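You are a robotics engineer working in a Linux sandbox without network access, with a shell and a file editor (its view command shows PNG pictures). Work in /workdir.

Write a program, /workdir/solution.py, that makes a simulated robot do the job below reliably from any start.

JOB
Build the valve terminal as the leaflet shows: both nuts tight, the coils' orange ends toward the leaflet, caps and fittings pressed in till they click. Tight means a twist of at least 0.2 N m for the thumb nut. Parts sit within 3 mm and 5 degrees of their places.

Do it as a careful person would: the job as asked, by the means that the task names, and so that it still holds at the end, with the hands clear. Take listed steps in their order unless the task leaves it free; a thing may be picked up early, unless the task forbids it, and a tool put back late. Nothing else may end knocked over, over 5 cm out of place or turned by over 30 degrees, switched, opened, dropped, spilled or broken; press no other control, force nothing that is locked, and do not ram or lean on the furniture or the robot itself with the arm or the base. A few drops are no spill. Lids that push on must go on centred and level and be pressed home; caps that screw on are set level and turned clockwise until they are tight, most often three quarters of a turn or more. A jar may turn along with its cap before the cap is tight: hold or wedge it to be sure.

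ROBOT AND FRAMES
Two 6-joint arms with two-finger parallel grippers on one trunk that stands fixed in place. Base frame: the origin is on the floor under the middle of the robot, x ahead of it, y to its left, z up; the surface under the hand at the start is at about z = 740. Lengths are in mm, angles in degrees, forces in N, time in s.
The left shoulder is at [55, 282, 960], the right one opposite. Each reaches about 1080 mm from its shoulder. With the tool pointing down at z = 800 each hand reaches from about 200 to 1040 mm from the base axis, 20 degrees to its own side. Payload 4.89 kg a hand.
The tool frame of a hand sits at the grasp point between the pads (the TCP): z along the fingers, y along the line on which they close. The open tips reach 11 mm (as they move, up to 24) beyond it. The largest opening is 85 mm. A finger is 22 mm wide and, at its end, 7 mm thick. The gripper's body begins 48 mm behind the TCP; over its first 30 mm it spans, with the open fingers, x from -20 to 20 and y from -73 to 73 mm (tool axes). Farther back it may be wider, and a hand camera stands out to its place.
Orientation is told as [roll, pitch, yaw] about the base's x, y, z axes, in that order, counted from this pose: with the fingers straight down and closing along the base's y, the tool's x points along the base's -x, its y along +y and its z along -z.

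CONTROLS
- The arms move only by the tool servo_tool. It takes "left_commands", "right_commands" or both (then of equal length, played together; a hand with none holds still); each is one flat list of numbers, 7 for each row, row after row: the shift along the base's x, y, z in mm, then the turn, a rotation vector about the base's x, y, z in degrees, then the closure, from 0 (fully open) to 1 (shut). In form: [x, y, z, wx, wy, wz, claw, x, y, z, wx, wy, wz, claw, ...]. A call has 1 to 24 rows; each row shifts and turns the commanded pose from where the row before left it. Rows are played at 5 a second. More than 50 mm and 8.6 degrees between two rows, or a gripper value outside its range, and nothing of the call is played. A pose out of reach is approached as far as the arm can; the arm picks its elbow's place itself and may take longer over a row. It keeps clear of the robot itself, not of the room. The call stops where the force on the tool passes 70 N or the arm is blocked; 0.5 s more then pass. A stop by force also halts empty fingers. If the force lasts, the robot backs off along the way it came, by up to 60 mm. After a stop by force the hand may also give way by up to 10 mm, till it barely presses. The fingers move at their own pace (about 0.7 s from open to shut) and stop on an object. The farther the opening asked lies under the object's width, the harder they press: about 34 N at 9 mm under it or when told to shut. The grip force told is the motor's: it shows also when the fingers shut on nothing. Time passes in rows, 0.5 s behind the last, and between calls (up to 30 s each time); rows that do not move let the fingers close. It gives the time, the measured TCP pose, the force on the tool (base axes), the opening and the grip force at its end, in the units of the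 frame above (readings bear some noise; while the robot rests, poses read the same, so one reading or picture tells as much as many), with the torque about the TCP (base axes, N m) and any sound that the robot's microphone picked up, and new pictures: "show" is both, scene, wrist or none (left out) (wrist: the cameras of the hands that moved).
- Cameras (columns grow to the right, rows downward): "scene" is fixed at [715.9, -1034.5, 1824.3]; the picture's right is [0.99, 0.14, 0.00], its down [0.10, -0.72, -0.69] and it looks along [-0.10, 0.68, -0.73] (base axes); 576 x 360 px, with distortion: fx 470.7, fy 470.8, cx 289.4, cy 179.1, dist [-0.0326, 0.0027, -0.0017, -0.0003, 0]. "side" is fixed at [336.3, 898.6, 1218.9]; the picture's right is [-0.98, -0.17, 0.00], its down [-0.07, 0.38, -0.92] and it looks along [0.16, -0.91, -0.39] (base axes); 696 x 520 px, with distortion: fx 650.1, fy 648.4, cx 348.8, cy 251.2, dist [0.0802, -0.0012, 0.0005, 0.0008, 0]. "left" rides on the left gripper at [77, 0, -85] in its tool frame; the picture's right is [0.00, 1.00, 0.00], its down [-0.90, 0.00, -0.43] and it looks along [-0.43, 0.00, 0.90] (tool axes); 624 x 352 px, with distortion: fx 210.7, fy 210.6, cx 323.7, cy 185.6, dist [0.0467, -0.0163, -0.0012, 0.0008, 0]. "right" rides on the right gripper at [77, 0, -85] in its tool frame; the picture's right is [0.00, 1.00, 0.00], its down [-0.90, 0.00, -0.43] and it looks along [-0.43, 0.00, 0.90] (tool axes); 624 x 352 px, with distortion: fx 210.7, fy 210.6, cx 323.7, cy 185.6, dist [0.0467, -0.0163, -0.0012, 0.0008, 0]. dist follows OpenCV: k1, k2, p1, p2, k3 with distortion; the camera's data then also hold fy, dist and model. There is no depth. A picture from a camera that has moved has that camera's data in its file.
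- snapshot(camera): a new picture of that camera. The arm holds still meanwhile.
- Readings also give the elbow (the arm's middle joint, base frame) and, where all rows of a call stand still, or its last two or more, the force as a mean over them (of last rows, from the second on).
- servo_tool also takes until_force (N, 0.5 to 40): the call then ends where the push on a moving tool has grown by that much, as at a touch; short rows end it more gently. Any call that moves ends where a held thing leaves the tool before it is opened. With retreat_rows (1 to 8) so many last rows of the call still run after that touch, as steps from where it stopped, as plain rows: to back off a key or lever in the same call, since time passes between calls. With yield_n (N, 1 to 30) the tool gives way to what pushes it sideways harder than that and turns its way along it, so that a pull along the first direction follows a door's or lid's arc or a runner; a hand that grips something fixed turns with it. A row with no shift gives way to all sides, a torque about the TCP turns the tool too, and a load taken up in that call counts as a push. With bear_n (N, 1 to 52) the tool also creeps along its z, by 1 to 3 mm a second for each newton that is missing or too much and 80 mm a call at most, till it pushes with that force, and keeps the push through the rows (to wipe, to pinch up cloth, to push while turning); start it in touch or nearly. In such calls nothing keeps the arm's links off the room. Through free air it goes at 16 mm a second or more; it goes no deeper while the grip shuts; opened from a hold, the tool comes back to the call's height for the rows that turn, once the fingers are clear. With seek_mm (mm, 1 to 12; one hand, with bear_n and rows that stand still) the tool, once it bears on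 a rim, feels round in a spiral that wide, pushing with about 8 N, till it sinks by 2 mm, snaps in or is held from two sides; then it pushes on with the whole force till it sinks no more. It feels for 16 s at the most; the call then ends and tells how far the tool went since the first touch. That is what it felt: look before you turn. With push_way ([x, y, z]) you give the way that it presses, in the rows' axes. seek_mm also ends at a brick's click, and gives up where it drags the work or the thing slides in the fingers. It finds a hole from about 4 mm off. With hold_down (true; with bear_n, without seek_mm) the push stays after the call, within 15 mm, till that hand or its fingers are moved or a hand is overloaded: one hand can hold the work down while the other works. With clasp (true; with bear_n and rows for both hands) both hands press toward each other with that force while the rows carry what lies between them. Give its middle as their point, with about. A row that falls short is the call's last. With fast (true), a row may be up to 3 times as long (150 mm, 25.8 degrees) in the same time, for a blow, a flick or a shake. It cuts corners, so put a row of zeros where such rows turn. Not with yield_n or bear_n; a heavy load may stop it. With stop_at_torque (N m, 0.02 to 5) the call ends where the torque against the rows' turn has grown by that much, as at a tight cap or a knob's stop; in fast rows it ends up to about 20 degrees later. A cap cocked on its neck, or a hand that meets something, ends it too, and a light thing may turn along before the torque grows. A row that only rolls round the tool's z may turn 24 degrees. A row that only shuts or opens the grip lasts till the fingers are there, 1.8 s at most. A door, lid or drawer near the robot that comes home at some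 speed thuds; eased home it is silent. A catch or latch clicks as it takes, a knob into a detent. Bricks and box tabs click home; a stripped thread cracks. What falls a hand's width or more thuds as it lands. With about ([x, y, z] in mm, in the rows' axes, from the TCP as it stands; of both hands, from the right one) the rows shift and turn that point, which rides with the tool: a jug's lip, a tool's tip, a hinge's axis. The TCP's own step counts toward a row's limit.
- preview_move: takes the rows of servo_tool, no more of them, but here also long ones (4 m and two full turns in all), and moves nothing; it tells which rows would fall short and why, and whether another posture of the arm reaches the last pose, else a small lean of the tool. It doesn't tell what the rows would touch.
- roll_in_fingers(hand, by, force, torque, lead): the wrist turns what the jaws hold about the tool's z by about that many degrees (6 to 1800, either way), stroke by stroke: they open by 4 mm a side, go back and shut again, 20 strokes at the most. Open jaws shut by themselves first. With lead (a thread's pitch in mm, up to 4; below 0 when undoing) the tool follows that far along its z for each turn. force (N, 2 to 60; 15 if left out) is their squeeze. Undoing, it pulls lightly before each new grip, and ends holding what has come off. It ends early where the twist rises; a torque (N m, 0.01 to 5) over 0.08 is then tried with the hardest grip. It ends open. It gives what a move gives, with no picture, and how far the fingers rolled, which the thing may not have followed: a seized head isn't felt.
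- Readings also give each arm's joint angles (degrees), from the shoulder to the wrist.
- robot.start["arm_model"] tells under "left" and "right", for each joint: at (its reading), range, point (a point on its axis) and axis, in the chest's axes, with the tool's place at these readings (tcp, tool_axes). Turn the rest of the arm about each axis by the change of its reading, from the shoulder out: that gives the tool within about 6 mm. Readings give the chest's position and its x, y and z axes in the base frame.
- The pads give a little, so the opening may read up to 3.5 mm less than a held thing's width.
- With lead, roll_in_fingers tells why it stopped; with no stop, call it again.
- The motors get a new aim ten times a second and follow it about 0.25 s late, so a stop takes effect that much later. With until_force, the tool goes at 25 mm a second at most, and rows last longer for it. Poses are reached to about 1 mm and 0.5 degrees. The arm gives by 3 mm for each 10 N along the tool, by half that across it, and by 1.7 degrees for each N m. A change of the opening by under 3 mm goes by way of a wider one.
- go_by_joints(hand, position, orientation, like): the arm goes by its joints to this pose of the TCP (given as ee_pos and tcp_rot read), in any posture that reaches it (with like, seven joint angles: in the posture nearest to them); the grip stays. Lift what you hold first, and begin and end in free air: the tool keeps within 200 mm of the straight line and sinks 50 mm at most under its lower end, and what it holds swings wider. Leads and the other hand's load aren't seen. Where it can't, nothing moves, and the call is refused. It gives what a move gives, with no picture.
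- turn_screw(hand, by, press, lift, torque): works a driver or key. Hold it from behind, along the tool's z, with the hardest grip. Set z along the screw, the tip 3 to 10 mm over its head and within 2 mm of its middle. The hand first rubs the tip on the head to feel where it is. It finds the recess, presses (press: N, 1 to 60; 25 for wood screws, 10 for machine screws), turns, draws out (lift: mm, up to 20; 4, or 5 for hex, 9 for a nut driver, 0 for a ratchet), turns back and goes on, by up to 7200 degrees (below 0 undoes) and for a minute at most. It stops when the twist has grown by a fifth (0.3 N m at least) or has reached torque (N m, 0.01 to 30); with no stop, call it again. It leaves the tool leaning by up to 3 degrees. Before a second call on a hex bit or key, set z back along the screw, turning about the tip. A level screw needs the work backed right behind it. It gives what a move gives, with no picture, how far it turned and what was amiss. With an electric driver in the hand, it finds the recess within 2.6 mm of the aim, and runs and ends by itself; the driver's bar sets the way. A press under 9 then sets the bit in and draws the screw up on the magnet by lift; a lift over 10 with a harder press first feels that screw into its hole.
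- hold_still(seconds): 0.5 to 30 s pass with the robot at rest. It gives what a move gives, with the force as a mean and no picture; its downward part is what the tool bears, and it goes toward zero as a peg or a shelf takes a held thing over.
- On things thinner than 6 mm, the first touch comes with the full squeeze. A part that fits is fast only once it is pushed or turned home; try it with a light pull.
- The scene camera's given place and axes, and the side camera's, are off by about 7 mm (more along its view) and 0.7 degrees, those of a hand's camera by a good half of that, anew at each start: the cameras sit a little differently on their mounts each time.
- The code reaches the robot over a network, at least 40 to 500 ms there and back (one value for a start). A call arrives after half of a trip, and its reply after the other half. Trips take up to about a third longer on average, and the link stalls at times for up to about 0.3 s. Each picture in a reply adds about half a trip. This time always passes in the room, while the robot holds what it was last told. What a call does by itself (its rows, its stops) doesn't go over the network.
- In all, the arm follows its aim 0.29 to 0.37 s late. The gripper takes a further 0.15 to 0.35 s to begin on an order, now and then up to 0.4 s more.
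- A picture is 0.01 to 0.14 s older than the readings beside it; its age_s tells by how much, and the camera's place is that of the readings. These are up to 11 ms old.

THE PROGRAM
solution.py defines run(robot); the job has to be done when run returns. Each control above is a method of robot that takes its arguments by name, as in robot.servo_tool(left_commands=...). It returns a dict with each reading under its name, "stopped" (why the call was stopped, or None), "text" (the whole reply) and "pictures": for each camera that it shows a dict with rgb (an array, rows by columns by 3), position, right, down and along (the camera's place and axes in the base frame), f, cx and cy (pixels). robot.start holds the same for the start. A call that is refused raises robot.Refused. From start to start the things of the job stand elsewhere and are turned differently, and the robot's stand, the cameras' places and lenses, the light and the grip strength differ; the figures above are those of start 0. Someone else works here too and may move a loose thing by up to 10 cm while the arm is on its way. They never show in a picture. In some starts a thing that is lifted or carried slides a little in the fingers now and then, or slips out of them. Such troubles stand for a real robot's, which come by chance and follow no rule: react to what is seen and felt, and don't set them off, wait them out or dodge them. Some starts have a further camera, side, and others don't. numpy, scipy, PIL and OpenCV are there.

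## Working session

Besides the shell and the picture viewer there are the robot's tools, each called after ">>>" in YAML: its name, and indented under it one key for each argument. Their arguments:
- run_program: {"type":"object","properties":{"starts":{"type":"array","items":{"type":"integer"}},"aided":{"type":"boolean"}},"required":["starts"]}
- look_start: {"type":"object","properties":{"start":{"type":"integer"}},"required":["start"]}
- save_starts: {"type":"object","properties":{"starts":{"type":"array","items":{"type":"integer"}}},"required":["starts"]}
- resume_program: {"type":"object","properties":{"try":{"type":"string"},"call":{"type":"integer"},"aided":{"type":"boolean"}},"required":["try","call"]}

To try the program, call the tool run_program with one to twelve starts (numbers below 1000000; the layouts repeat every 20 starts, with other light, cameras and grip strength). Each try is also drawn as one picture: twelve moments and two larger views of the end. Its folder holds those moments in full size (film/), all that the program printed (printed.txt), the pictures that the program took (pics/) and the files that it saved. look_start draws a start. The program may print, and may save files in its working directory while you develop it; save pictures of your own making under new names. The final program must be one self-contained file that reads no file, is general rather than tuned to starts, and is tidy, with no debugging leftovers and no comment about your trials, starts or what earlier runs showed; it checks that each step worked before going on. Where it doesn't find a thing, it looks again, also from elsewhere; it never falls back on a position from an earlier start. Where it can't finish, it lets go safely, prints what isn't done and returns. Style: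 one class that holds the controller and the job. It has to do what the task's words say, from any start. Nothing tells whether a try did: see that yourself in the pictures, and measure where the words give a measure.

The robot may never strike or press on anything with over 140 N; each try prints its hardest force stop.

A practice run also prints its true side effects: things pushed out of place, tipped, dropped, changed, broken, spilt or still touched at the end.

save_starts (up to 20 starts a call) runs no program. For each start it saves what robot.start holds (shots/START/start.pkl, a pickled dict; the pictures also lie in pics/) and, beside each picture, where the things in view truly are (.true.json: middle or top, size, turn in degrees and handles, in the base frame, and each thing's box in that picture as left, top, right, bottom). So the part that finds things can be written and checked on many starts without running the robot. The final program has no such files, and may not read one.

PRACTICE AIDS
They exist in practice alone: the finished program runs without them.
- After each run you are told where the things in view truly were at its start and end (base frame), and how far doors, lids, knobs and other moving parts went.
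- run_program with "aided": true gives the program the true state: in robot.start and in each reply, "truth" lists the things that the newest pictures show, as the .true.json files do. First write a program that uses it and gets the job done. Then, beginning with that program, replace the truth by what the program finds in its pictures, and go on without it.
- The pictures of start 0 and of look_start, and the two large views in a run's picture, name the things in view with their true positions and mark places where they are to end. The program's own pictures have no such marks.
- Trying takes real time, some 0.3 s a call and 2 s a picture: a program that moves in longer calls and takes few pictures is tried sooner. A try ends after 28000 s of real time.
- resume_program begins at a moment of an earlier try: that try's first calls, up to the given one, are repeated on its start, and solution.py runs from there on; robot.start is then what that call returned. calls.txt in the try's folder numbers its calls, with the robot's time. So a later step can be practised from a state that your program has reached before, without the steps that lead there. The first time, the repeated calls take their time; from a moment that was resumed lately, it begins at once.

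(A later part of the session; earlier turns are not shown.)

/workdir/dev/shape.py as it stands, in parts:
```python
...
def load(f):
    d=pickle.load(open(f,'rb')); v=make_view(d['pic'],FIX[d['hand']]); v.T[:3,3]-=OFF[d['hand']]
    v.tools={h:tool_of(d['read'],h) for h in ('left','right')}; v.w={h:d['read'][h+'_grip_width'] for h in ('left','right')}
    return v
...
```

```bash
cd /workdir; cat src/e_find.py src/g_job.py; cat dev/hook.py dev/nt.sh dev/cl.sh
```

```text
    # Finding things

    def things(self, skip=None):
        """Models and poses of all that stands in the work area."""
        placed = [(part.kind, part.pose) for part in self.parts if part is not skip and part.pose is not None]
        return [(MODELS[kind], pose) for kind, pose in [*self.fixtures.items(), *placed]]

    def screens(self, place, skip=None, within=110):
        """The things that may hide a part at this place."""
        return [(model, pose) for model, pose in self.things(skip) if np.ptp(model.corners[:, 2]) > 12 and
                norm((place - apply(pose, np.clip(apply(inv(pose), place), model.corners.min(0), model.corners.max(0))))[:2]) < within]

    def best_views(self, views, place, count=4, others=()):
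        """The nearest views that show a place."""
        around = place + 9 * np.vstack([np.eye(3), -np.eye(3)[:2]])

        def worth(view):
            eye = view.pose[:3, 3]
            seen = shown(view, project(view, around))
            for other in others:
                met = cast(*other, eye, unit(around - eye)).min(1)
                seen &= met > norm(around - eye, axis=1) - 8
            return seen.mean() ** 2 * (seen.mean() > 0.3) / norm(place - eye)
        ranked = sorted(((worth(view), index) for index, view in enumerate(views)), reverse=True)
        return [views[index] for value, index in ranked[:count] if value > 0]

    def evidence(self, views, paints, heights, ground):
        """For each paint and height, a map of how well the views agree that this paint is there."""
        xs, ys = self.deck[0, 3] + np.arange(-330, 430, 2.5), self.deck[1, 3] + np.arange(-560, 560, 2.5)
        maps = NS(xs=xs, ys=ys, heights=heights, paints={paint: [] for paint in paints})
        for height in heights:
            points = np.stack(np.broadcast_arrays(xs[:, None], ys, self.table + height), -1)
            total, sums = np.zeros(points.shape[:2]), {paint: np.zeros(points.shape[:2]) for paint in paints}
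            under = ground[self.cells(points)] - self.table
            free = under < height + np.where(under < DECK - 2, 4, -5)
            for view in views:
                eye, pixels = view.pose[:3, 3], project(view, points)
                distance = norm(points - eye, axis=2)
                seen = shown(view, pixels) & (distance < 520) & free
                if 'leaflet' in self.fixtures:
                    seen[seen] = cast(MODELS['leaflet'], self.fixtures['leaflet'], eye, unit(points[seen] - eye))[:, 0] > distance[seen]
                if seen.any():
                    colours, weight = sample(view.image, pixels)[seen][None], (250 / distance[seen]) ** 4
                    total[seen] += weight
                    for paint in paints:
                        sums[paint][seen] += weight * likeness(colours, PAINTS[paint])[0]
            for paint in paints:
                maps.paints[paint].append((sums[paint] / (total + 0.03)).astype(np.float32))
        return maps

    def key_paint(self, kind, solid):
        return 'dull brass' if kind == 'nut' else MODELS[kind].paints[solid]

    def seeds(self, maps, kind, solid, count):
        """Places (and turns, if it is long) where one solid of a thing may be."""
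        _, low, high = MODELS[kind].solids[solid]
        length, width, _ = np.ptp(np.vstack([low, high]), axis=0) / 2.5
        found = []
        for yaw in np.arange(0, 180, 15 if length < 50 else 5) if length > 1.5 * width or length > 40 else [None]:
            span = np.arange(-int(length * 0.6 + 6), int(length * 0.6 + 7))
            x, y = np.moveaxis(np.stack(np.meshgrid(span, span, indexing='ij'), -1) @ turn(0, 0, yaw or 0)[:2, :2], -1, 0)
            beyond = np.hypot(x, y) - width / 2 if kind in ROUND else np.maximum(abs(x) - length / 2, abs(y) - width / 2)
            inner, outer = beyond < -0.3, (beyond > 1) & (beyond < 4)
            kernel = (inner / inner.sum() - 0.6 * outer / outer.sum()).astype(np.float32)
            for height, layer in zip(maps.heights, maps.paints[self.key_paint(kind, solid)]):
                response = cv2.filter2D(layer, -1, kernel, borderType=cv2.BORDER_CONSTANT)
                for i, j in np.argwhere((response > 0.15) & (response >= cv2.dilate(response, np.ones((9, 9))))):
                    found.append((response[i, j], np.array([maps.xs[i], maps.ys[j], self.table + height]), yaw))
        kept = []
        for _, place, yaw in sorted(found, key=lambda seed: -seed[0]):
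            if len(kept) < count and all(norm((place - other)[:2]) > 10 + length / 2 for other, _ in kept):
                kept.append((place, yaw))
        return kept

    def guesses(self, kind, solid, place, yaw):
        """For each side that a thing can rest on, poses that put one of its solids at a place, at that height or on the table."""
        sets = []
        for rest in restings(kind):
            if yaw is None:
                yaws = [0] if kind in ROUND and abs(rest[2, 2]) > 0.5 else np.arange(0, 360, 20)
            else:
                yaws = yaw + np.arange(0, 360, 90)
            turns = [turn(0, 0, angle) @ rest for angle in yaws]
            poses = np.array([frame(place - rotation @ MODELS[kind].middles[solid], rotation) for rotation in turns])
            resting = poses.copy()
            resting[:, 2, 3] += self.table - lowest(kind, poses)
            sets.append(resting if kind in FURNITURE else np.concatenate([resting, poses[lowest(kind, poses) > self.table]]))
        return sets

    def climb(self, views, kind, pose, spread, rounds=4, count=90):
        """Improves a pose by trying random ones around it, nearer each round."""
        for index in range(rounds):
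            steps = self.random.normal(size=(count, 6)) * spread * 0.7 ** index * self.random.random((count, 1))
            steps[0] = 0
            centre, poses = middle(kind, pose), np.tile(np.eye(4), (count, 1, 1))
            poses[:, :3, :3] = Rotation.from_rotvec(steps[:, 3:], degrees=True).as_matrix() @ pose[:3, :3]
            poses[:, :3, 3] = centre + steps[:, :3] - poses[:, :3, :3] @ MODELS[kind].middles[0]
            poses[:, 2, 3] += np.maximum(self.table - lowest(kind, poses), 0)
            scores = resemblance(views, MODELS[kind], poses)
            pose = poses[scores.argmax()]
        return pose, scores.max()

    def settle(self, views, kind, pose, others, ground):
        """Fits a pose to the edges; a thing that rests level is set exactly level. Gives the pose and its merit."""
        model = MODELS[kind]
        if kind in FURNITURE:
            pose, share = fit(views, model, pose, [8, 8, 0.01, 0.001, 0.001, 4], others, (8, 5, 3, 2))
            return pose, merit(views, kind, pose, share, others)
        free, share = fit(views, model, pose, [4, 4, 3, 6, 6, 8], others)
        options = [(free, merit(views, kind, free, share, others), 1)]
        rest = max((rest[2] for rest in restings(kind)), key=lambda up: up @ free[2, :3])
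        if kind in ROUND and abs(free[2, 2]) < 0.7:
            rest = unit(free[2, :3] * [1, 1, 0])
        if rest @ free[2, :3] > np.cos(np.radians(16)):
            rotation = swing(free[:3, :3] @ rest, UP) @ free[:3, :3]
            level = frame(middle(kind, free) - rotation @ model.middles[0], rotation)
            above = lowest(kind, level) - self.table
            floors = [floor for floor in (0, TRAY_FLOOR) if abs(above - floor) < 3.5]
            for floor in floors or [above]:
                trial, share = fit(views, model, raised(level, floor - above), [3, 3, 0.02 if floors else 3, 0.02, 0.02, 5], others, (3, 2, 1.5))
                even = floors and abs(ground[self.cells(apply(trial, skin(kind)))] - self.table - floor).max() < 1
                options.append((trial, merit(views, kind, trial, share, others), 1.3 if even else 1.08))
        return max(options, key=lambda option: option[1] * option[2])[:2]

    def search(self, views, kind, starts, ground=None):
        """Refines guessed poses. Gives those at which the views show a thing of this kind, the likeliest first, with their merits."""
        model, found = MODELS[kind], []
        size = np.ptp(model.corners, axis=0).max()
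        spread = np.r_[np.array([5, 5, 4]) * (1 + size / 250), [min(14, 900 / size)] * 3]
        for sets in starts:
            place = apply(sets[0], model.corners.mean(0)[None])[:, 0].mean(0)
            others = self.screens(place)
            near = [view for view in views if view.pose[0, 3] > self.deck[0, 3]] if kind == 'leaflet' else self.best_views(views, place, 5, others)
            if not near:
                continue
            rough = []
            for poses in sets:
                scores = resemblance(near, model, poses)
                if scores.max() > 0.1:
                    rough.append(self.climb(near, kind, poses[scores.argmax()], spread * [1, 1, kind not in FURNITURE, 0, 0, 1]))
            best = max([score for _, score in rough], default=0)
            rough = [pose for pose, score in rough if score > max(0.2, 0.75 * best)]
            if kind not in FURNITURE:
                rough += [self.climb(near, kind, pose, spread * 0.8)[0] for pose in rough if self.plausible(kind, pose, ground, 12)]
            for pose in rough:
                if self.plausible(kind, pose, ground, 12):
                    pose, value = self.settle(near, kind, pose, others, ground)
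                    if self.plausible(kind, pose, ground, 5):
                        found.append((read_dial(near, pose) if kind == 'gauge' else pose, value * (1 if tilt(pose) < 1 else 0.9)))
        return sorted(found, key=lambda item: -item[1])

    def plausible(self, kind, pose, ground, doubt):
        """Whether a part at this pose would rest on something and not be sunk into it."""
        if ground is None:
            return True
        points = apply(pose, skin(kind))
        if kind in FITTINGS and tilt(pose) < 15:
            points = np.vstack([points[points[:, 2] > pose[2, 3] + STEM], pose[:3, 3] + [0, 0, STEM]])
            if abs(pose[2, 3] - self.table - TRAY_FLOOR / 2) < doubt:
                return np.percentile(points[:, 2] - ground[self.cells(points)], 25) > -doubt
        gaps = points[:, 2] - ground[self.cells(points)]
        return np.percentile(gaps, 25) > -doubt and gaps.min() < doubt + 2

    def starts(self, maps, kind, count):
        """Guessed poses: some for each seed in the maps, and for fittings one for each hole of the rack."""
        starts = [self.guesses(kind, solid, place, yaw) for solid in KEY_SOLIDS.get(kind, (0,)) for place, yaw in self.seeds(maps, kind, solid, count)]
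        if kind in FITTINGS and 'rack' in self.fixtures:
            starts += [[(self.fixtures['rack'] @ frame((*at, RACK_TOP - STEM)))[None]] for at in RACK_HOLES]
        return starts

    def find_parts(self, views, spare):
        """Gives each loose part a pose from these views, or none. So many spare seeds are tried for each kind."""
        loose = [part for part in self.parts if not part.seated]
        last = [(part.kind, part.pose) for part in loose if part.pose is not None]
        for part in loose:
            part.pose, part.merit = None, 0
        kinds, ground, found = sorted({part.kind for part in loose}), self.relief(self.things()), []
        paints = {self.key_paint(kind, solid) for kind in kinds for solid in KEY_SOLIDS.get(kind, (0,))}
        maps = self.evidence(views, paints, (7, 16, 27, 38, 48) + ((60, 72, 84) if len(loose) < len(self.parts) else ()), ground)
        for kind in kinds:
            starts = self.starts(maps, kind, sum(part.kind == kind for part in self.parts) + spare * (2 if kind == 'gauge' else 1))
            starts += [[pose[None]] for other, pose in last if other == kind]
            found += [(value, kind, pose) for pose, value in self.search(views, kind, starts, ground)]
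        for value, kind, pose in sorted(found, key=lambda item: -item[0] * 0.75 ** self.disputes(*item[1:])):
            free = [part for part in loose if part.kind == kind and part.pose is None]
            if free and value > LEAST_MERIT and not any(overlap(kind, pose, part.kind, part.pose) for part in self.parts if part.pose is not None):
                free[0].pose, free[0].merit = pose, value

    def disputes(self, kind, pose):
        """How often a close look or the fingers have not found a part of this kind at this pose."""
        return sum(other == kind and norm(middle(kind, pose) - middle(kind, where)) < 4 and pose[:3, 2] @ where[:3, 2] > 0.9
                   for other, where in self.disputed)

    def find_furniture(self, views):
        """Finds the leaflet, which stands behind the manifold, then the trays and the rack."""
        behind = [[np.array([self.deck @ frame((x, y + shift, -DECK), turn(0, 0, yaw))
                             for x in range(200, 310, 12) for shift in (-20, 0, 20) for yaw in (-6, 0, 6)])] for y in (-60, 0, 60)]
        last, maps = {kind: self.fixtures.pop(kind) for kind in FURNITURE if kind in self.fixtures}, None
        for kind in FURNITURE:
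            if kind != 'leaflet' and maps is None:
                maps = self.evidence(views, [MODELS[name].paints[0] for name in FURNITURE[1:]], (10,), self.relief(self.things()))
            starts = behind if kind == 'leaflet' else self.starts(maps, kind, 4)
            found = self.search(views, kind, starts + ([[last[kind][None]]] if kind in last else []))
            if found or kind in last:
                self.fixtures[kind] = found[0][0] if found else last[kind]

    # Surveying

    def spot_manifold(self, views):
        """Matches the pattern of the four gaskets. Gives how well it agrees and the manifold's rough pose."""
        xs, ys = np.arange(250, 1050, 2.0), np.arange(-700, 700, 2.0)
        plane = np.stack(np.broadcast_arrays(xs[:, None], ys, self.table + DECK), -1)
        best = (0, None)
        for view in views:
            grey = sample(view.image.mean(2), project(view, plane))
            for yaw in range(-24, 25, 4):
                x, y = np.moveaxis(np.moveaxis(np.mgrid[-46:47:2, -112:113:2], 0, -1) @ turn(0, 0, yaw)[:2, :2], -1, 0)
                pattern = cv2.GaussianBlur(1 - np.float32((abs(x) < 40) & (abs(y) < 90) & (abs(y % 50 - 25) < 13)), (0, 0), 1)
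                _, score, _, (column, row) = cv2.minMaxLoc(cv2.matchTemplate(grey, pattern, cv2.TM_CCOEFF_NORMED))
                if score > best[0]:
                    best = score, frame(plane[row + 23, column + 56], turn(0, 0, yaw))
        return best

    def set_deck(self, pose):
        self.deck, self.table = pose, pose[2, 3] - DECK
        self.fixtures.update({'manifold': pose, 'posts': pose, 'surroundings': pose, 'cup tray': pose @ frame(CUP_TRAY)})

    def find_manifold(self):
        score, pose = self.spot_manifold([self.look(hand) for hand in HANDS])
        for hand, x, y in (('left', 560, 120), ('right', 560, -200), ('left', 720, 200), ('right', 720, -320)):
            if score > 0.8:
                break
            self.park(HANDS[hand == 'left'])
            self.set_opening(hand, 0)
            self.move(hand, frame((x, y, self.table + 300), DOWN), still=2, show=True)
            self.parked.discard(hand)
            score, pose = max((score, pose), self.spot_manifold([self.look(hand)]), key=lambda match: match[0])
        if score < 0.65:
            raise self.Trouble('the manifold is not to be seen')
        self.set_deck(pose)

    def calibrate(self, views):
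        """Finds the manifold's pose and both cameras' mounts together, then their colour balance. Gives the share of edges met."""
        slack, drift = [30, 30, 6, 0.01, 0.01, 10] + [10, 10, 10, 2, 2, 2] * 2, np.zeros(18)
        for reach in (12, 9, 7, 5, 3, 2, 2, 1.5):
            rows = []
            for view in views:
                view.pose = view.wrist @ self.mount[view.hand]
                points, pull, miss, weight = edge_misses(view, MODELS['manifold'], self.deck, reach, [(MODELS['posts'], self.deck)])
                mounts = [-levers(view.pose, points, pull) * (hand == view.hand) for hand in HANDS]
                rows.append((np.hstack([levers(self.deck, points, pull), *mounts]), miss, weight))
            step, _ = robust_step(*map(np.concatenate, zip(*rows)), reach / 5, slack, drift)
            drift += step
            self.set_deck(self.deck @ twist(step[:6]))
            self.mount = {hand: self.mount[hand] @ twist(part) for hand, part in zip(HANDS, step[6:].reshape(2, 6))}
        for hand in HANDS:
            pixels = np.vstack([view.rgb[view.open > 0][::7] for view in views if view.hand == hand]).astype(float)
            bluish = np.log((pixels[:, 2] + 4) / (pixels[:, 0] + 4))
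            self.balance[hand] = np.float32(TABLE_COLOUR / np.median(pixels[(bluish > 0.04) & (bluish < 0.7) & (pixels[:, 1] > 50)], 0))
        for view in views:
            self.develop(view)
        return min(fit([view for view in views if view.hand == hand][:4], MODELS['manifold'], self.deck, [0.01] * 6,
                       [(MODELS['posts'], self.deck)], (1.5,))[1] for hand in HANDS)

    def sweep(self, jitter):
        """Views of the manifold from all round and of the whole bench, by both hands."""
        views = []
        for hand in sorted(HANDS, key=lambda hand: hand != self.busy):
            side, shift = SIDE[hand], self.random.uniform(-jitter, jitter, 3) * [1, 1, 0]
            for yaw, lean in ((0, 22), (80, 15), (125, 0), (-90, -20)):
                views.append(self.look_at(hand, self.deck[:3, 3] + shift, yaw * side, (0, lean), 220))
            for x, y, lean in ((60, 120, 0), (190, 290, -12), (190, 410, -12), (10, 390, 0), (-175, 370, 0), (-175, 125, 0)):
                rotation = turn(0, lean, 0) @ DOWN
                views.append(self.look_from(hand, frame(self.deck[:3, 3] + shift + [x, y * side, 235] - rotation @ LENS, rotation)))
        return views

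    def circle(self, place):
        """Views of one place from three sides."""
        hand = min(HANDS, key=lambda hand: norm(place - self.shoulder[hand]))
        yaws = (0, 60, -60) if place[0] > self.deck[0, 3] + 150 else (0, 100, -100)
        return [self.look_at(hand, np.r_[place[:2], self.table + 15], yaw, (0, 0), 230) for yaw in yaws]

    def survey(self):
        """Finds the furniture and all loose parts anew; where one is missing or in doubt, looks again from elsewhere."""
        views = [] if self.focus is None else self.circle(self.focus)
        loose = [part for part in self.parts if not part.seated]
        for jitter, spare in ((0, 5), (50, 10), (70, 15)):
            views += self.sweep(jitter)
            self.calibrated = self.calibrated or self.calibrate(views) > 0.5
            if self.calibrated:
                self.find_furniture(views)
                self.find_parts(views, spare)
                doubtful = [part for part in loose if part.pose is not None and (part.merit < SURE_MERIT or tilt(part.pose) > 1)]
                for part in doubtful:
                    views += self.circle(middle(part.kind, part.pose))
                if doubtful:
                    self.find_parts(views, spare)
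                if all(part.merit > FAIR_MERIT for part in loose):
                    break
        if not self.calibrated:
            raise self.Trouble('the cameras cannot be calibrated on the manifold')
        self.focus = None

    def dispute(self, part, why):
        """Notes that a part is not as it was believed to be."""
        self.disputed.append((part.kind, part.pose))
        self.focus, part.seated = middle(part.kind, part.pose), False
        raise self.Trouble(f'the {part.kind} {why}')

    def confirm(self, view, part):
        """Checks in a close view, if that shows the place, that a part lies where it is believed to, and refines its pose."""
        others = self.screens(part.pose[:3, 3], part)
        if self.best_views([view], middle(part.kind, part.pose), others=others):
            resting = abs(part.pose[2, :3]).max() > 0.9999 or abs(part.pose[2, 2]) < 0.01
            slack = [3, 3, 0.05, 0.05, 0.05, 4] if resting else [1.5, 1.5, 0.3, 1, 1, 2]
            pose, share = fit([view], MODELS[part.kind], part.pose, slack, others, (6, 4, 3, 2, 1.5))
            value = merit([view], part.kind, pose, share, others)
            self.note('confirm', part.kind, round(value, 2), round(share, 2), (pose - part.pose)[:3, 3].round(1))
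            if value < 0.3 / (1 + 2 * self.disputes(part.kind, part.pose)):
                self.dispute(part, 'is not where it was')
            part.pose = pose

    def note(self, *items):
        pass


import pickle, time, traceback
np.set_printoptions(suppress=True, linewidth=200, precision=2, legacy='1.25')
class Logged:
    def __init__(self, robot):
        self.r = robot; self.start = robot.start; self.Refused = robot.Refused; self.log = open('log.txt', 'w'); self.dump = open('replies.pkl', 'wb'); self.n = 0; self.t0 = time.time()
        pickle.dump(robot.start, self.dump)
    def __getattr__(self, name):
        def call(**kw):
            r = getattr(self.r, name)(**kw); self.n += 1
            small = dict(r); small['pictures'] = {c: dict(p, rgb=cv2.imencode('.png', p['rgb'])[1]) for c, p in (r.get('pictures') or {}).items()}
            pickle.dump((name, kw, small), self.dump); self.dump.flush()
            h = kw.get('hand') or ('left' if 'left_commands' in kw else 'right')
            extra = [x for x in r['text'].split('\n') if not x.startswith(('stops so far', 'left', 'right', 'chest', 'clock', 'picture'))]
            if name != 'snapshot':
                print(f'    #{self.n} {r["clock"]:.0f}s', h[0], name[:5], len(kw.get(h + '_commands', [])) // 7, {k: v for k, v in kw.items() if 'comm' not in k} or '', r[h + '_ee_pos'], r[h + '_tcp_rot'], 'F', r[h + '_force'], 'w', r[h + '_grip_width'], extra or '', file=self.log, flush=True)
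            return r
        return call
def run(robot):
    L = Logged(robot); job = ValveTerminal(L)
    job.note = lambda *a: print(f'[{L.n} {time.time() - L.t0:.0f}]', *a, file=L.log, flush=True)
    globals()['print'], plain = (lambda *a, **k: (plain(*a, **k), k or job.note('PRINT', *a))), __import__('builtins').print
    events = open('events.pkl', 'wb')
    pack = lambda v: NS(**{k: x for k, x in vars(v).items() if k not in ('image', 'open', 'rgb')}, png=cv2.imencode('.png', v.rgb)[1])
    def spy(name):
        method = getattr(job, name)
        def call(*a, **k):
            views = [job.look(job.load.hand)] if name == 'check_grip' else [a[0]] if isinstance(a[0], NS) else a[0] if name == 'inspect' or OPTS.get('full', 1) else []
            pickle.dump(NS(tag=name, n=L.n, views=[pack(v) for v in views], mount=job.mount, balance=job.balance, fixtures=job.fixtures, parts=job.parts, load=job.load,
                           args=[x for x in a if isinstance(x, NS) and not hasattr(x, 'rgb')]), events); events.flush()
            return method(*a, **k)
        setattr(job, name, call)
    for name in ('check_grip', 'confirm', 'inspect', 'find_parts'): spy(name)
    survey = job.survey
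    def logged_survey(*a):
        try: survey(*a)
        finally: job.note('survey', job.deck[:3, 3], *[p.kind[:3] + (' MISSING' if p.pose is None else ' %.2f' % p.merit + ('(%d,%d,%d t%.0f)' % (*p.pose[:3, 3], tilt(p.pose)) if tilt(p.pose) > 1 or p.merit < .5 or p.pose[2, 3] > 746 else '')) for p in job.parts if not p.seated])
    job.survey = logged_survey
    if STATE:
        job.mount = {k: np.array(v) for k, v in STATE['mount'].items()}; job.balance = {k: np.float32(v) for k, v in STATE['balance'].items()}
        job.fixtures = {k: np.array(v) for k, v in STATE['fixtures'].items()}; job.set_deck(job.fixtures['manifold']); job.calibrated = True
        for p, (pose, seated) in zip(job.parts, STATE['parts']): p.pose, p.seated = None if pose is None else np.array(pose), seated
        for h in HANDS: job.set_opening(h, job.width(h))
        job.busy = min(HANDS, key=lambda h: abs(job.tool(h)[1, 3] - job.deck[1, 3]))
        job.find_manifold = lambda: None
        def first():
            job.survey = logged_survey
            if OPTS.get('survey'): logged_survey()
        job.survey = first
    if OPTS.get('mislay') and not any(norm(np.subtract(robot.start['left_ee_pos'], p)) < .01 for p in [[495.1, 332.0, 1018.6], [629.1, 200.7, 1104.9], [585.5, 109.4, 1071.2], [543.4, 268.9, 1071.0]]):
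        def mislay():
            job.survey = logged_survey; logged_survey()
            rng = np.random.default_rng(int(sum(robot.start['left_ee_pos']) * 10 + abs(robot.start['right_ee_pos'][1]) * 10))
            for group in [(0, 1, 2, 3, 4, 5, 6), (5, 6, 7, 8), (11, 12, 13, 14), (15, 17, 18)]:
                part = job.parts[rng.choice(group)]; R = restings(part.kind)
                side = rng.choice([1, 3, 4, 5]) if len(R) == 6 else 1
                chain = [[R[side], turn(75, 0, 0)]] + ([[R[2], turn(165, 0, 0)]] if len(R) > 2 and part.kind not in ('silencer', 'green fitting') and rng.random() < .5 else [])
                try:
                    for rests in chain:
                        for rest in rests:
                            plan = part.pose is not None and job.plan(part, job.spare_goals(part, rest))
                            if plan:
                                job.set_down(job.take(part, plan)); job.note('MISLAID', part.kind, round(plan.cost), round(tilt(plan.goal)), '->', round(tilt(part.pose)), part.pose[:3, 3].round()); break
                except job.Trouble as t:
                    job.note('MISLAY trouble', t)
                    try: job.recover()
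                    except job.Trouble as t: job.note('MISLAY trouble', t)
            for p in job.parts: p.pose = p.pose if p.pose is not None and tilt(p.pose) < 30 else None
            job.focus = None; job.note('MISLAY done'); logged_survey()
        job.survey = mislay
    class Enough(BaseException): pass
    fill = job.fill
    def limited_fill(slot):
        if [p is slot for p in job.parts].index(True) >= int(OPTS.get('until', 99)) or time.time() - L.t0 > float(OPTS.get('limit', 5000)): raise Enough()
        return fill(slot)
    job.fill = limited_fill
    try: job.run()
    except Enough: print('DEV STOP')
    except Exception: job.note(traceback.format_exc()); raise
# notes of a run: dev/nt.sh DIR FROM TO [width]
awk -v a=$2 -v b=$3 '/^\[/{n=substr($1,2)+0; if(n>=a&&n<=b) print}' runs/$1/log.txt | sed -E 's/array//g; s/^\[([0-9]+) [0-9]+\]/\1/; s/ [a-z]{3} 0\.[0-9]+( |$)/ /g; s/ [a-z]{3} 0\.[0-9]+( |$)/ /g; s/ [a-z]{3} 0\.[0-9]+( |$)/ /g; s/\.,/,/g; s/ +/ /g' | cut -c1-${4:-150}
# calls and notes: dev/cl.sh DIR FROM TO [width]
awk -v a=$2 -v b=$3 '{n=substr($1,2)+0; if(n>=a&&n<=b) print}' runs/$1/log.txt | sed -E "s/array//g; s/^\[([0-9]+) [0-9]+\]/\1/; s/\.,/,/g; s/ +/ /g; s/\{'show': 'wrist'\}/pic/; s/the force on the tool changed by as much as was asked.*/touch/; s/'until_force': /uf/" | cut -c1-${4:-170}
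```

```bash
cd /workdir; for d in runs/0{12,13,19,21}_*; do n=$(grep -c "hardest press" $d/log.txt); [ "$n" != 0 ] && echo $d $n && grep -m1 "hardest press" $d/log.txt | cut -c1-330; done; echo; bash dev/nt.sh 021_start53 0 3000 200 | grep -v "^[0-9]* \(confirm\|ease\|gripped\|inspect\|in hand\|lowered\)" | head -60
```

```text
runs/021_start53 810
    #127 421s r servo 5  [409.8, 177.7, 789.4] [-0.6, -60.4, 60.3] F [0.6, -0.6, -0.3] w 15.2 ['the right forearm leant on something, up to 61 N', 'hardest press of base, trunk or arm so far: 61 N', 'stopped in row 5 (right hand): the arm was blocked (forearm on something outside); the commanded pose is now the measured one']

29 survey [647.97 -60.02 763.75] coi 0.81 sil 0.84 
52 MISLAID white valve 17 75 -> 90 [ 406. -178. 753.]
71 MISLAID coil 10 90 -> 90 [430. 17. 753.]
95 MISLAID cap 10 75 -> 90 [414. 99. 749.]
116 MISLAID cap 8 165 -> 73 [420. 95. 746.]
128 MISLAY trouble a move was stopped: stopped in row 5 (right hand): the arm was blocked (forearm on something outside); the commanded pose is now the measured one
143 MISLAY trouble the silencer is not where it was put
143 MISLAY done
183 survey [647.97 -60.02 763.75] whi 0.74(407,-178,752 t90) coi 0.65 coi 0.58(407,4,752 t90) cap 0.54(420,100,753 t180) sil 0.77(425,185,747 t90) 
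183 plan blue valve ('left', 2.6, ([627, 413, 783.]), ([-0, -0, 72.]), ([-0, -0, -0.]), 41)
201 sought blue valve [ 0.4 -0.1] 
204 plan white valve ('left', 2.8, ([792, 386, 771.]), ([ 0, -0, 93.]), ([-0, -0, -0.]), 41)
224 plan white valve ('left', 21.2, ([ 448, -123, 767.]), ([-23, 39, 31.]), ([-45, 0, -90.]), 24)
246 plan blue valve ('left', 3.7, ([696, 243, 787.]), ([-0, -0, 48.]), ([-0, -0, -0.]), 41)
267 plan bar ('right', 4.9, ([739, -65, 769.]), ([ 0, -0, 91.]), ([-0, -0, 90.]), 28)
280 sought bar [ 0.2 -0.2] 
283 plan nut ('right', 2.9, ([495, -36, 770.]), ([ 0, -0, 31.]), ([-0, -0, 30.]), 40)
331 twist 0.06
350 twist 0.08
351 twist 0.32
352 plan nut ('right', 3.7, ([ 927, -355, 770.]), ([ 0, 0, -10.]), ([-0, -0, 15.]), 40)
397 twist 0.05
414 twist 0.25
415 plan coil ('left', 3.5, ([557, -64, 782.]), ([ -0, -0, -116.]), ([-0, -0, -0.]), 37)
435 plan coil ('left', 3.5, ([ 549, -142, 770.]), ([ 0, -0, -163.]), ([-0, -0, -0.]), 39)
451 plan coil ('right', 4.7, ([ 692, -468, 781.]), ([ -0, -0, -102.]), ([-0, -0, 90.]), 53)
470 plan coil None
489 plan coil None
508 plan coil ('right', 15.7, ([ 437, -194, 767.]), ([ 22, 39, 151.]), ([-45, 0, 90.]), 53)
537 pushed coil -0.7 
538 plan cap ('left', 4.3, ([827, 69, 773.]), ([ 0, 0, -12.]), ([ -0, -0, -105.]), 34)
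554 plan cap ('left', 4.5, ([724, 138, 769.]), ([ 0, -0, -55.]), ([ -0, -0, -30.]), 32)
571 pushed cap -0.4 
572 plan cap ('left', 6.3, ([892, 173, 769.]), ([ 0, 0, -21.]), ([ -0, -0, -30.]), 29)
594 pushed cap -1.0 
595 plan cap None
616 plan cap ('right', 20.7, ([ 404, -186, 767.]), ([-22, -39, -29.]), ([ 39, 22, -60.]), 34)
644 pushed cap -1.1 
645 plan silencer ('right', 6.1, ([ 711, -140, 799.]), ([ 0, 0, -12.]), ([-0, -0, 30.]), 23)
663 plan silencer ('right', 12.9, ([388, 211, 766.]), ([-25, -38, 147.]), ([-23, -39, -30.]), 31)
665 PRINT Trouble: a pose is out of reach.
699 survey [647.97 -60.02 763.75] sil 0.77(425,185,747 t90) 
699 plan silencer ('right', 13.1, ([388, 211, 766.]), ([-25, -38, 147.]), ([-23, -39, -30.]), 31)
703 PRINT Trouble: a pose is out of reach.
732 survey [647.97 -60.02 763.75] sil 0.78(425,185,747 t90) 
732 plan silencer ('right', 13.1, ([388, 211, 766.]), ([-25, -38, 147.]), ([-23, -39, -30.]), 31)
736 PRINT Trouble: a pose is out of reach.
765 survey [647.97 -60.02 763.75] sil 0.78(425,185,747 t90) 
765 plan silencer ('right', 13.1, ([388, 211, 766.]), ([-25, -38, 147.]), ([-23, -39, -30.]), 31)
769 PRINT Trouble: a pose is out of reach.
798 survey [647.97 -60.02 763.75] sil 0.77(425,185,747 t90) 
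798 plan silencer ('right', 13.1, ([388, 211, 766.]), ([-25, -38, 147.]), ([-23, -39, -30.]), 31)
802 PRINT Trouble: a pose is out of reach.
831 survey [647.97 -60.02 763.75] sil 0.77(425,185,747 t90) 
831 plan silencer ('right', 13.1, ([388, 211, 766.]), ([-25, -38, 147.]), ([-23, -39, -30.]), 31)
835 PRINT Trouble: a pose is out of reach.
864 survey [647.97 -60.02 763.75] sil 0.75(425,185,747 t90) 
864 plan silencer ('right', 13.1, ([388, 211, 766.]), ([-25, -38, 147.]), ([-23, -39, -30.]), 31)
868 PRINT Trouble: a pose is out of reach.
897 survey [647.97 -60.02 763.75] sil 0.77(425,185,747 t90) 
```

```bash
cd /workdir; bash dev/cl.sh 021_start53 120 131 260; bash dev/cl.sh 021_start53 663 668 400 | cut -c1-400; python3 - <<'E'
import pickle
f=open('runs/021_start53/replies.pkl','rb')
s=pickle.load(f)
print(s['arm_model'])
print([k for k in s])
for i in range(1,670):
    n,kw,r=pickle.load(f)
    if i in (126,127,664,665): print(i,r['right_joint angles'],r['right_elbow'], r['text'][:1500])
E
```

```text
 #120 404s r servo 9 {uf5} [787.1, -271.7, 783.9] [0.3, 44.8, -90.9] F [-0.1, 0.3, 0.5] w 30.8 
 #121 406s r servo 2 [784.2, -270.8, 784.3] [0.3, 44.8, -90.9] F [0.4, 0.0, 0.0] w 30.8 
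 #122 407s r servo 2 [785.2, -270.6, 785.3] [0.3, 44.8, -90.9] F [-0.3, -0.2, -0.2] w 30.8 
 #123 409s r servo 1 [785.2, -270.7, 785.3] [0.3, 44.8, -90.9] F [1.0, -0.2, 0.3] w 15.2 
123 gripped silencer 15.2 15.5
123 ease [0. 0. 0.]
 #124 411s r servo 6 {uf20} [784.3, -269.2, 807.0] [0.3, 44.8, -90.9] F [0.7, 0.0, 0.1] w 15.2 
 #125 417s r servo 24 [436.9, 151.0, 808.5] [11.2, -43.6, 45.8] F [-0.4, -0.5, 0.5] w 15.2 
 #126 418s r servo 4 pic [413.3, 181.5, 784.1] [0.4, -44.7, 59.6] F [0.7, 0.2, 0.4] w 15.2 
126 in hand silencer 0.33 0.42 [3.4 0.1 2.2] 15.0
 #127 421s r servo 5 [409.8, 177.7, 789.4] [-0.6, -60.4, 60.3] F [0.6, -0.6, -0.3] w 15.2 ['the right forearm leant on something, up to 61 N', 'hardest press of base, trunk or arm so far: 61 N', 'stopped in row 5 (right hand): the arm was blocked (forearm on s
 #128 422s r servo 4 [411.9, 176.4, 819.4] [-0.5, -60.3, 60.2] F [0.5, -0.3, -0.3] w 15.2 ['the right forearm leant on something, up to 6 N', 'hardest press of base, trunk or arm so far: 61 N']
128 MISLAY trouble a move was stopped: stopped in row 5 (right hand): the arm was blocked (forearm on something outside); the commanded pose is now the measured one
 #129 424s r servo 4 [411.8, 177.4, 858.7] [-0.5, -60.3, 60.2] F [-0.1, 0.3, -1.3] w 15.2 ['hardest press of base, trunk or arm so far: 61 N']
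 #130 429s r servo 22 pic [433.0, 179.5, 806.7] [0.0, 29.9, -29.8] F [-0.1, 0.0, -0.3] w 15.2 ['hardest press of base, trunk or arm so far: 61 N']
130 in hand silencer 0.61 0.61 [0.1 0.1 0. ] -0.0
 #131 431s r servo 2 [434.2, 179.5, 803.1] [0.1, 29.9, -30.3] F [-0.6, -0.3, -0.8] w 15.2 ['hardest press of base, trunk or arm so far: 61 N']
 #663 1973s r servo 5 pic [674.9, 97.4, 869.6] [-0.2, -0.1, 30.1] F [-0.3, -0.8, 0.1] w 21.7 ['hardest press of base, trunk or arm so far: 61 N']
663 inspect silencer [ 0.72 1.09 -0.23]
663 plan silencer ('right', 12.9, ([388, 211, 766.]), ([-25, -38, 147.]), ([-23, -39, -30.]), 31)
 #664 1979s r servo 23 pic [409.4, 202.7, 835.2] [-8.1, 40.8, 134.2] F [0.0, 0.2, -0.3] w 30.3 ['hardest press of base, trunk or arm so far: 61 N']
 #665 1980s r servo 4 pic [409.5, 202.6, 835.3] [-8.1, 40.7, 134.1] F [0.4, 0.1, 0.4] w 30.3 ['hardest press of base, trunk or arm so far: 61 N']
665 PRINT Trouble: a pose is out of reach.
 #666 1982s r servo 4 [407.4, 203.4, 875.4] [-8.1, 40.7, 134.1] F [0.4, 1.1, 0.4] w 30.3 ['hardest press of base, trunk or arm so far: 61 N']
 #667 1988s r servo 24 [430.7, -561.9, 1001.6] [-0.2, 0.0, 0.4] F [-0.5, 0.2, 0.4] w 30.3 ['hardest press of base, trunk or arm so far: 61 N']
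 #668 1992s l servo 14 pic [679.5, 97.6, 887.1] [0.1, 0.0, 0.0] F [-0.4, -0.1, -0.1] w 0.0 ['hardest press of base, trunk or arm so far: 61 N']
{'left': {'at': [-2.27, -2.55, 0.0, 96.21, 93.66, 90.0, -2.27], 'range': [[-170.0, 170.0], [-95.0, 112.0], [0.0, 0.0], [2.0, 164.0], [-66.0, 273.0], [-170.0, 170.0], [-175.0, 175.0]], 'point': [[60.0, 420.0, 0.0], [65.5, 282.1, 0.0], [65.5, 282.1, 0.0], [41.4, 412.3, 424.6], [432.3, 427.8, 399.5], [437.3, 300.9, 399.5], [537.3, 304.8, 299.5]], 'axis': [[0.0, 0.0, -1.0], [-0.0397, 0.9992, 0.0], [0.0, 0.0, 0.0], [-0.0397, 0.9992, 0.0], [0.0397, -0.9992, 0.0], [0.9992, 0.0397, 0.0], [0.0, 0.0, 1.0]], 'slides': [False, False, False, False, False, False, False], 'tcp': [537.3, 304.8, 157.5], 'tool_axes': [[-1.0, 0.0, 0.0], [0.0, 1.0, 0.0], [0.0, 0.0, -1.0]]}, 'right': {'at': [3.43, 0.21, 0.0, 96.25, 96.46, 90.0, 3.43], 'range': [[-170.0, 170.0], [-95.0, 112.0], [0.0, 0.0], [2.0, 164.0], [-66.0, 273.0], [-170.0, 170.0], [-175.0, 175.0]], 'point': [[60.0, -420.0, 0.0], [51.7, -282.2, 0.0], [51.7, -282.2, 0.0], [61.1, -412.9, 425.0], [450.0, -389.6, 380.9], [442.4, -262.8, 380.9], [542.2, -256.8, 280.9]], 'axis': [[0.0, 0.0, 1.0], [-0.0599, 0.9982, 0.0], [0.0, 0.0, 0.0], [-0.0599, 0.9982, 0.0], [0.0599, -0.9982, 0.0], [-0.9982, -0.0599, 0.0], [0.0, 0.0, -1.0]], 'slides': [False, False, False, False, False, False, False], 'tcp': [542.2, -256.8, 138.9], 'tool_axes': [[-1.0, 0.0, 0.0], [0.0, 1.0, 0.0], [0.0, 0.0, -1.0]]}}
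['stopped', 'text', 'clock', 'left_ee_pos', 'left_tcp_rot', 'left_force', 'left_torque', 'left_grip_width', 'left_finger_force', 'left_joint angles', 'left_elbow', 'right_ee_pos', 'right_tcp_rot', 'right_force', 'right_torque', 'right_grip_width', 'right_finger_force', 'right_joint angles', 'right_elbow', 'chest position', 'chest axes', 'truth', 'pictures', 'arm_model']
126 [44.6, 45.8, 0.0, 114.4, 203.8, 79.1, -10.8] [269.9, -199.8, 1254.6] clock: 418.4
left_ee_pos: [431.2, 561.8, 1001.0]
left_tcp_rot: [0.3, -0.1, 0.1]
left_force: [0.3, -0.2, 0.5]
left_mean force: [0.15, -0.05, 0.18]
left_torque: [-0.01, 0.0, 0.03]
left_grip_width: 0.0
left_finger_force: 20.0
left_joint angles: [-40.5, -13.1, 0.0, 122.7, 109.9, 90.1, -40.5]
left_elbow: [-8.6, 351.8, 1373.1]
right_ee_pos: [413.3, 181.5, 784.1]
right_tcp_rot: [0.4, -44.7, 59.6]
right_force: [0.7, 0.2, 0.4]
right_mean force: [-0.29, 0.56, 0.03]
right_torque: [0.0, 0.02, 0.04]
right_grip_width: 15.2
right_finger_force: 25.3
right_joint angles: [44.6, 45.8, 0.0, 114.4, 203.8, 79.1, -10.8]
right_elbow: [269.9, -199.8, 1254.6]
right joints allow a turn about the tool's z of: [180.0, -160.0]
chest position: [-0.0, -0.0, 960.1]
chest axes: [[1.0, 0.0, 0.0], [0.0, 1.0, 0.0], [0.0, 0.0, 1.0]]
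127 [43.5, 54.1, 0.0, 115.9, 229.4, 76.0, -8.5] [308.1, -176.8, 1210.5] clock: 420.6
left_ee_pos: [431.1, 561.9, 1001.0]
left_tcp_rot: [0.3, -0.1, 0.1]
left_force: [0.4, 0.3, 0.4]
left_torque: [-0.01, 0.03, 0.0]
left_grip_width: 0.0
left_finger_force: 20.4
left_joint angles: [-40.5, -13.1, 0.0, 122.7, 109.9, 90.1, -40.5]
left_elbow: [-7.4, 351.8, 1374.5]
right_ee_pos: [409.8, 177.7, 789.4]
right_tcp_rot: [-0.6, -60.4, 60.3]
right_force: [0.6, -0.6, -0.3]
right_torque: [0.01, -0.02, 0.0]
right_grip_width: 15.2
right_finger_force: 25.7
right_joint angles: [43.5, 54.1, 0.0, 115.9, 229.4, 76.0, -8.5]
right_elbow: [308.1, -176.8, 1210.5]
right joints allow a turn about the tool's z of: [180.0, -160.0]
the right forearm leant on something, up to 61 N
chest position: [-0.1, 0.1, 960.1]
chest axes: [[1.0, 0.0, 0.0001], [0.0, 1.0, -0.0001], [-0.0001, 0.0001, 1.0]]
hardest press of base, trunk or arm so far: 61 N
stops so far: 1
stopped in row 5 (right hand): the arm was blocked (forearm on something outside); the commanded pose is now the measured one
664 [62.7, 46.8, 0.0, 78.1, 119.4, 131.1, -72.4] [196.4, -142.5, 1251.8] clock: 1978.9
left_ee_pos: [429.6, 557.7, 1003.0]
left_tcp_rot: [-0.3, 0.1, 0.0]
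left_force: [0.7, -0.2, 0.3]
left_torque: [-0.01, 0.01, 0.0]
left_grip_width: 0.0
left_finger_force: 20.4
left_joint angles: [-40.4, -13.5, 0.0, 122.5, 108.8, 89.8, -40.4]
left_elbow: [-11.2, 352.0, 1374.6]
right_ee_pos: [409.4, 202.7, 835.2]
right_tcp_rot: [-8.1, 40.8, 134.2]
right_force: [0.0, 0.2, -0.3]
right_torque: [0.01, 0.0, 0.02]
right_grip_width: 30.3
right_finger_force: 0.1
right_joint angles: [62.7, 46.8, 0.0, 78.1, 119.4, 131.1, -72.4]
right_elbow: [196.4, -142.5, 1251.8]
right hand out of reach, approached as far as the arm can: row 20 (row 20: the arm would meet the other arm; short by 10.0 mm and 4.0 degrees)
right joints allow a turn about the tool's z of: [240.0, -100.0]
chest position: [0.1, -0.0, 960.1]
chest axes: [[1.0, 0.0, 0.0], [0.0, 1.0, 0.0], [0.0, 0.0, 1.0]]
hardest press of base, trunk or arm so far: 61 N
stops so far: 1
665 [62.7, 46.8, 0.0, 78.1, 119.4, 131.1, -72.4] [196.4, -142.5, 1251.8] clock: 1980.2
left_ee_pos: [429.7, 557.7, 1003.0]
left_tcp_rot: [-0.3, 0.1, 0.0]
left_force: [-0.9, 0.1, 0.0]
left_torque: [0.0, 0.0, -0.01]
left_grip_width: 0.0
left_finger_force: 20.8
left_joint angles: [-40.4, -13.5, 0.0, 122.5, 108.8, 89.8, -40.4]
left_elbow: [-11.2, 352.0, 1374.6]
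right_ee_pos: [409.5, 202.6, 835.3]
right_tcp_rot: [-8.1, 40.7, 134.1]
right_force: [0.4, 0.1, 0.4]
right_torque: [0.02, -0.02, 0.02]
right_grip_width: 30.3
right_finger_force: 0.0
right_joint angles: [62.7, 46.8, 0.0, 78.1, 119.4, 131.1, -72.4]
right_elbow: [196.4, -142.5, 1251.8]
right hand out of reach, approached as far as the arm can: row 1 (row 1: the arm would meet the other arm; short by 10.0 mm and 5.0 degrees)
right joints allow a turn about the tool's z of: [240.0, -100.0]
chest position: [0.1, -0.0, 960.1]
chest axes: [[1.0, 0.0, 0.0], [0.0, 1.0, 0.0], [0.0, 0.0, 1.0]]
hardest press of base, trunk or arm so far: 61 N
stops so far: 1
```

```bash
cd /workdir; cat > dev/short.py <<'E'
import pickle,sys,glob,re
from collections import Counter
for d in sorted(sum([glob.glob('runs/%s_*'%a) for a in sys.argv[1:]],[])):
    try: f=open(d+'/replies.pkl','rb'); pickle.load(f)
    except Exception: continue
    i=0; seen=set()
    while True:
        try: n,kw,r=pickle.load(f)
        except Exception: break
        i+=1
        for l in r['text'].split('\n'):
            if 'out of reach' in l or 'leant' in l:
                h=l.split()[0] if l.split()[0] in('left','right') else l.split()[1]
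                why=re.sub(r'row \d+:? ?','',l.split('can:')[-1])
                key=(h,why.split(';')[0],tuple(int(x/40) for x in r[h+'_ee_pos']))
                if key not in seen:
                    seen.add(key); print(d[5:],i,h[0],[round(x) for x in r[h+'_ee_pos']],[round(x) for x in r[h+'_tcp_rot']],[round(x) for x in r[h+'_joint angles']],why[:110])
E
python3 dev/short.py 012 013 019 021 | head -70
```

```text
021_start41 593 l [315, -181, 843] [0, -42, 0] [68, 37, 0, 105, 160, 128, 62]  (the arm would meet the other arm; short by 14.0 mm and 1.0 degrees)
021_start42 642 r [412, -190, 790] [0, -52, 0] [26, 51, 0, 151, 251, 111, 17]  (the arm would meet the robot's body; short by 18.0 mm and 0.0 degrees)
021_start42 673 r [415, -242, 872] [0, -45, 0] [12, 18, 0, 160, 223, 99, 8]  (the arm would meet the robot's body; short by 32.0 mm and 4.0 degrees)
021_start46 57 r [407, -243, 808] [36, 24, -54] [-22, 13, 0, 160, 175, 48, 40]  (the arm would meet the robot's body; short by 19.0 mm and 6.0 degrees)
021_start46 814 l [354, -188, 838] [0, -43, 0] [65, 40, 0, 102, 164, 128, 58]  (the arm would meet the other arm; short by 36.0 mm and 2.0 degrees)
021_start46 851 l [355, -187, 841] [0, -43, 0] [65, 39, 0, 102, 163, 128, 58]  (the arm would meet the other arm; short by 38.0 mm and 2.0 degrees)
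021_start52 911 r [354, -219, 783] [0, -25, 0] [17, 22, 0, 159, 206, 97, 16]  (the arm would meet the robot's body; short by 2.0 mm and 4.0 degrees)
021_start53 127 r [410, 178, 789] [-1, -60, 60] [44, 54, 0, 116, 229, 76, -8] the right forearm leant on something, up to 61 N
021_start53 128 r [412, 176, 819] [0, -60, 60] [43, 50, 0, 117, 226, 76, -9] the right forearm leant on something, up to 6 N
021_start53 664 r [409, 203, 835] [-8, 41, 134] [63, 47, 0, 78, 119, 131, -72]  (the arm would meet the other arm; short by 10.0 mm and 4.0 degrees)
021_start53 701 r [394, 151, 846] [-10, 40, 132] [62, 40, 0, 90, 125, 131, -72]  (the arm would meet the other arm; short by 29.0 mm and 6.0 degrees)
021_start53 833 r [393, 145, 840] [-10, 40, 130] [62, 40, 0, 91, 126, 131, -71]  (the arm would meet the other arm; short by 34.0 mm and 6.0 degrees)
```

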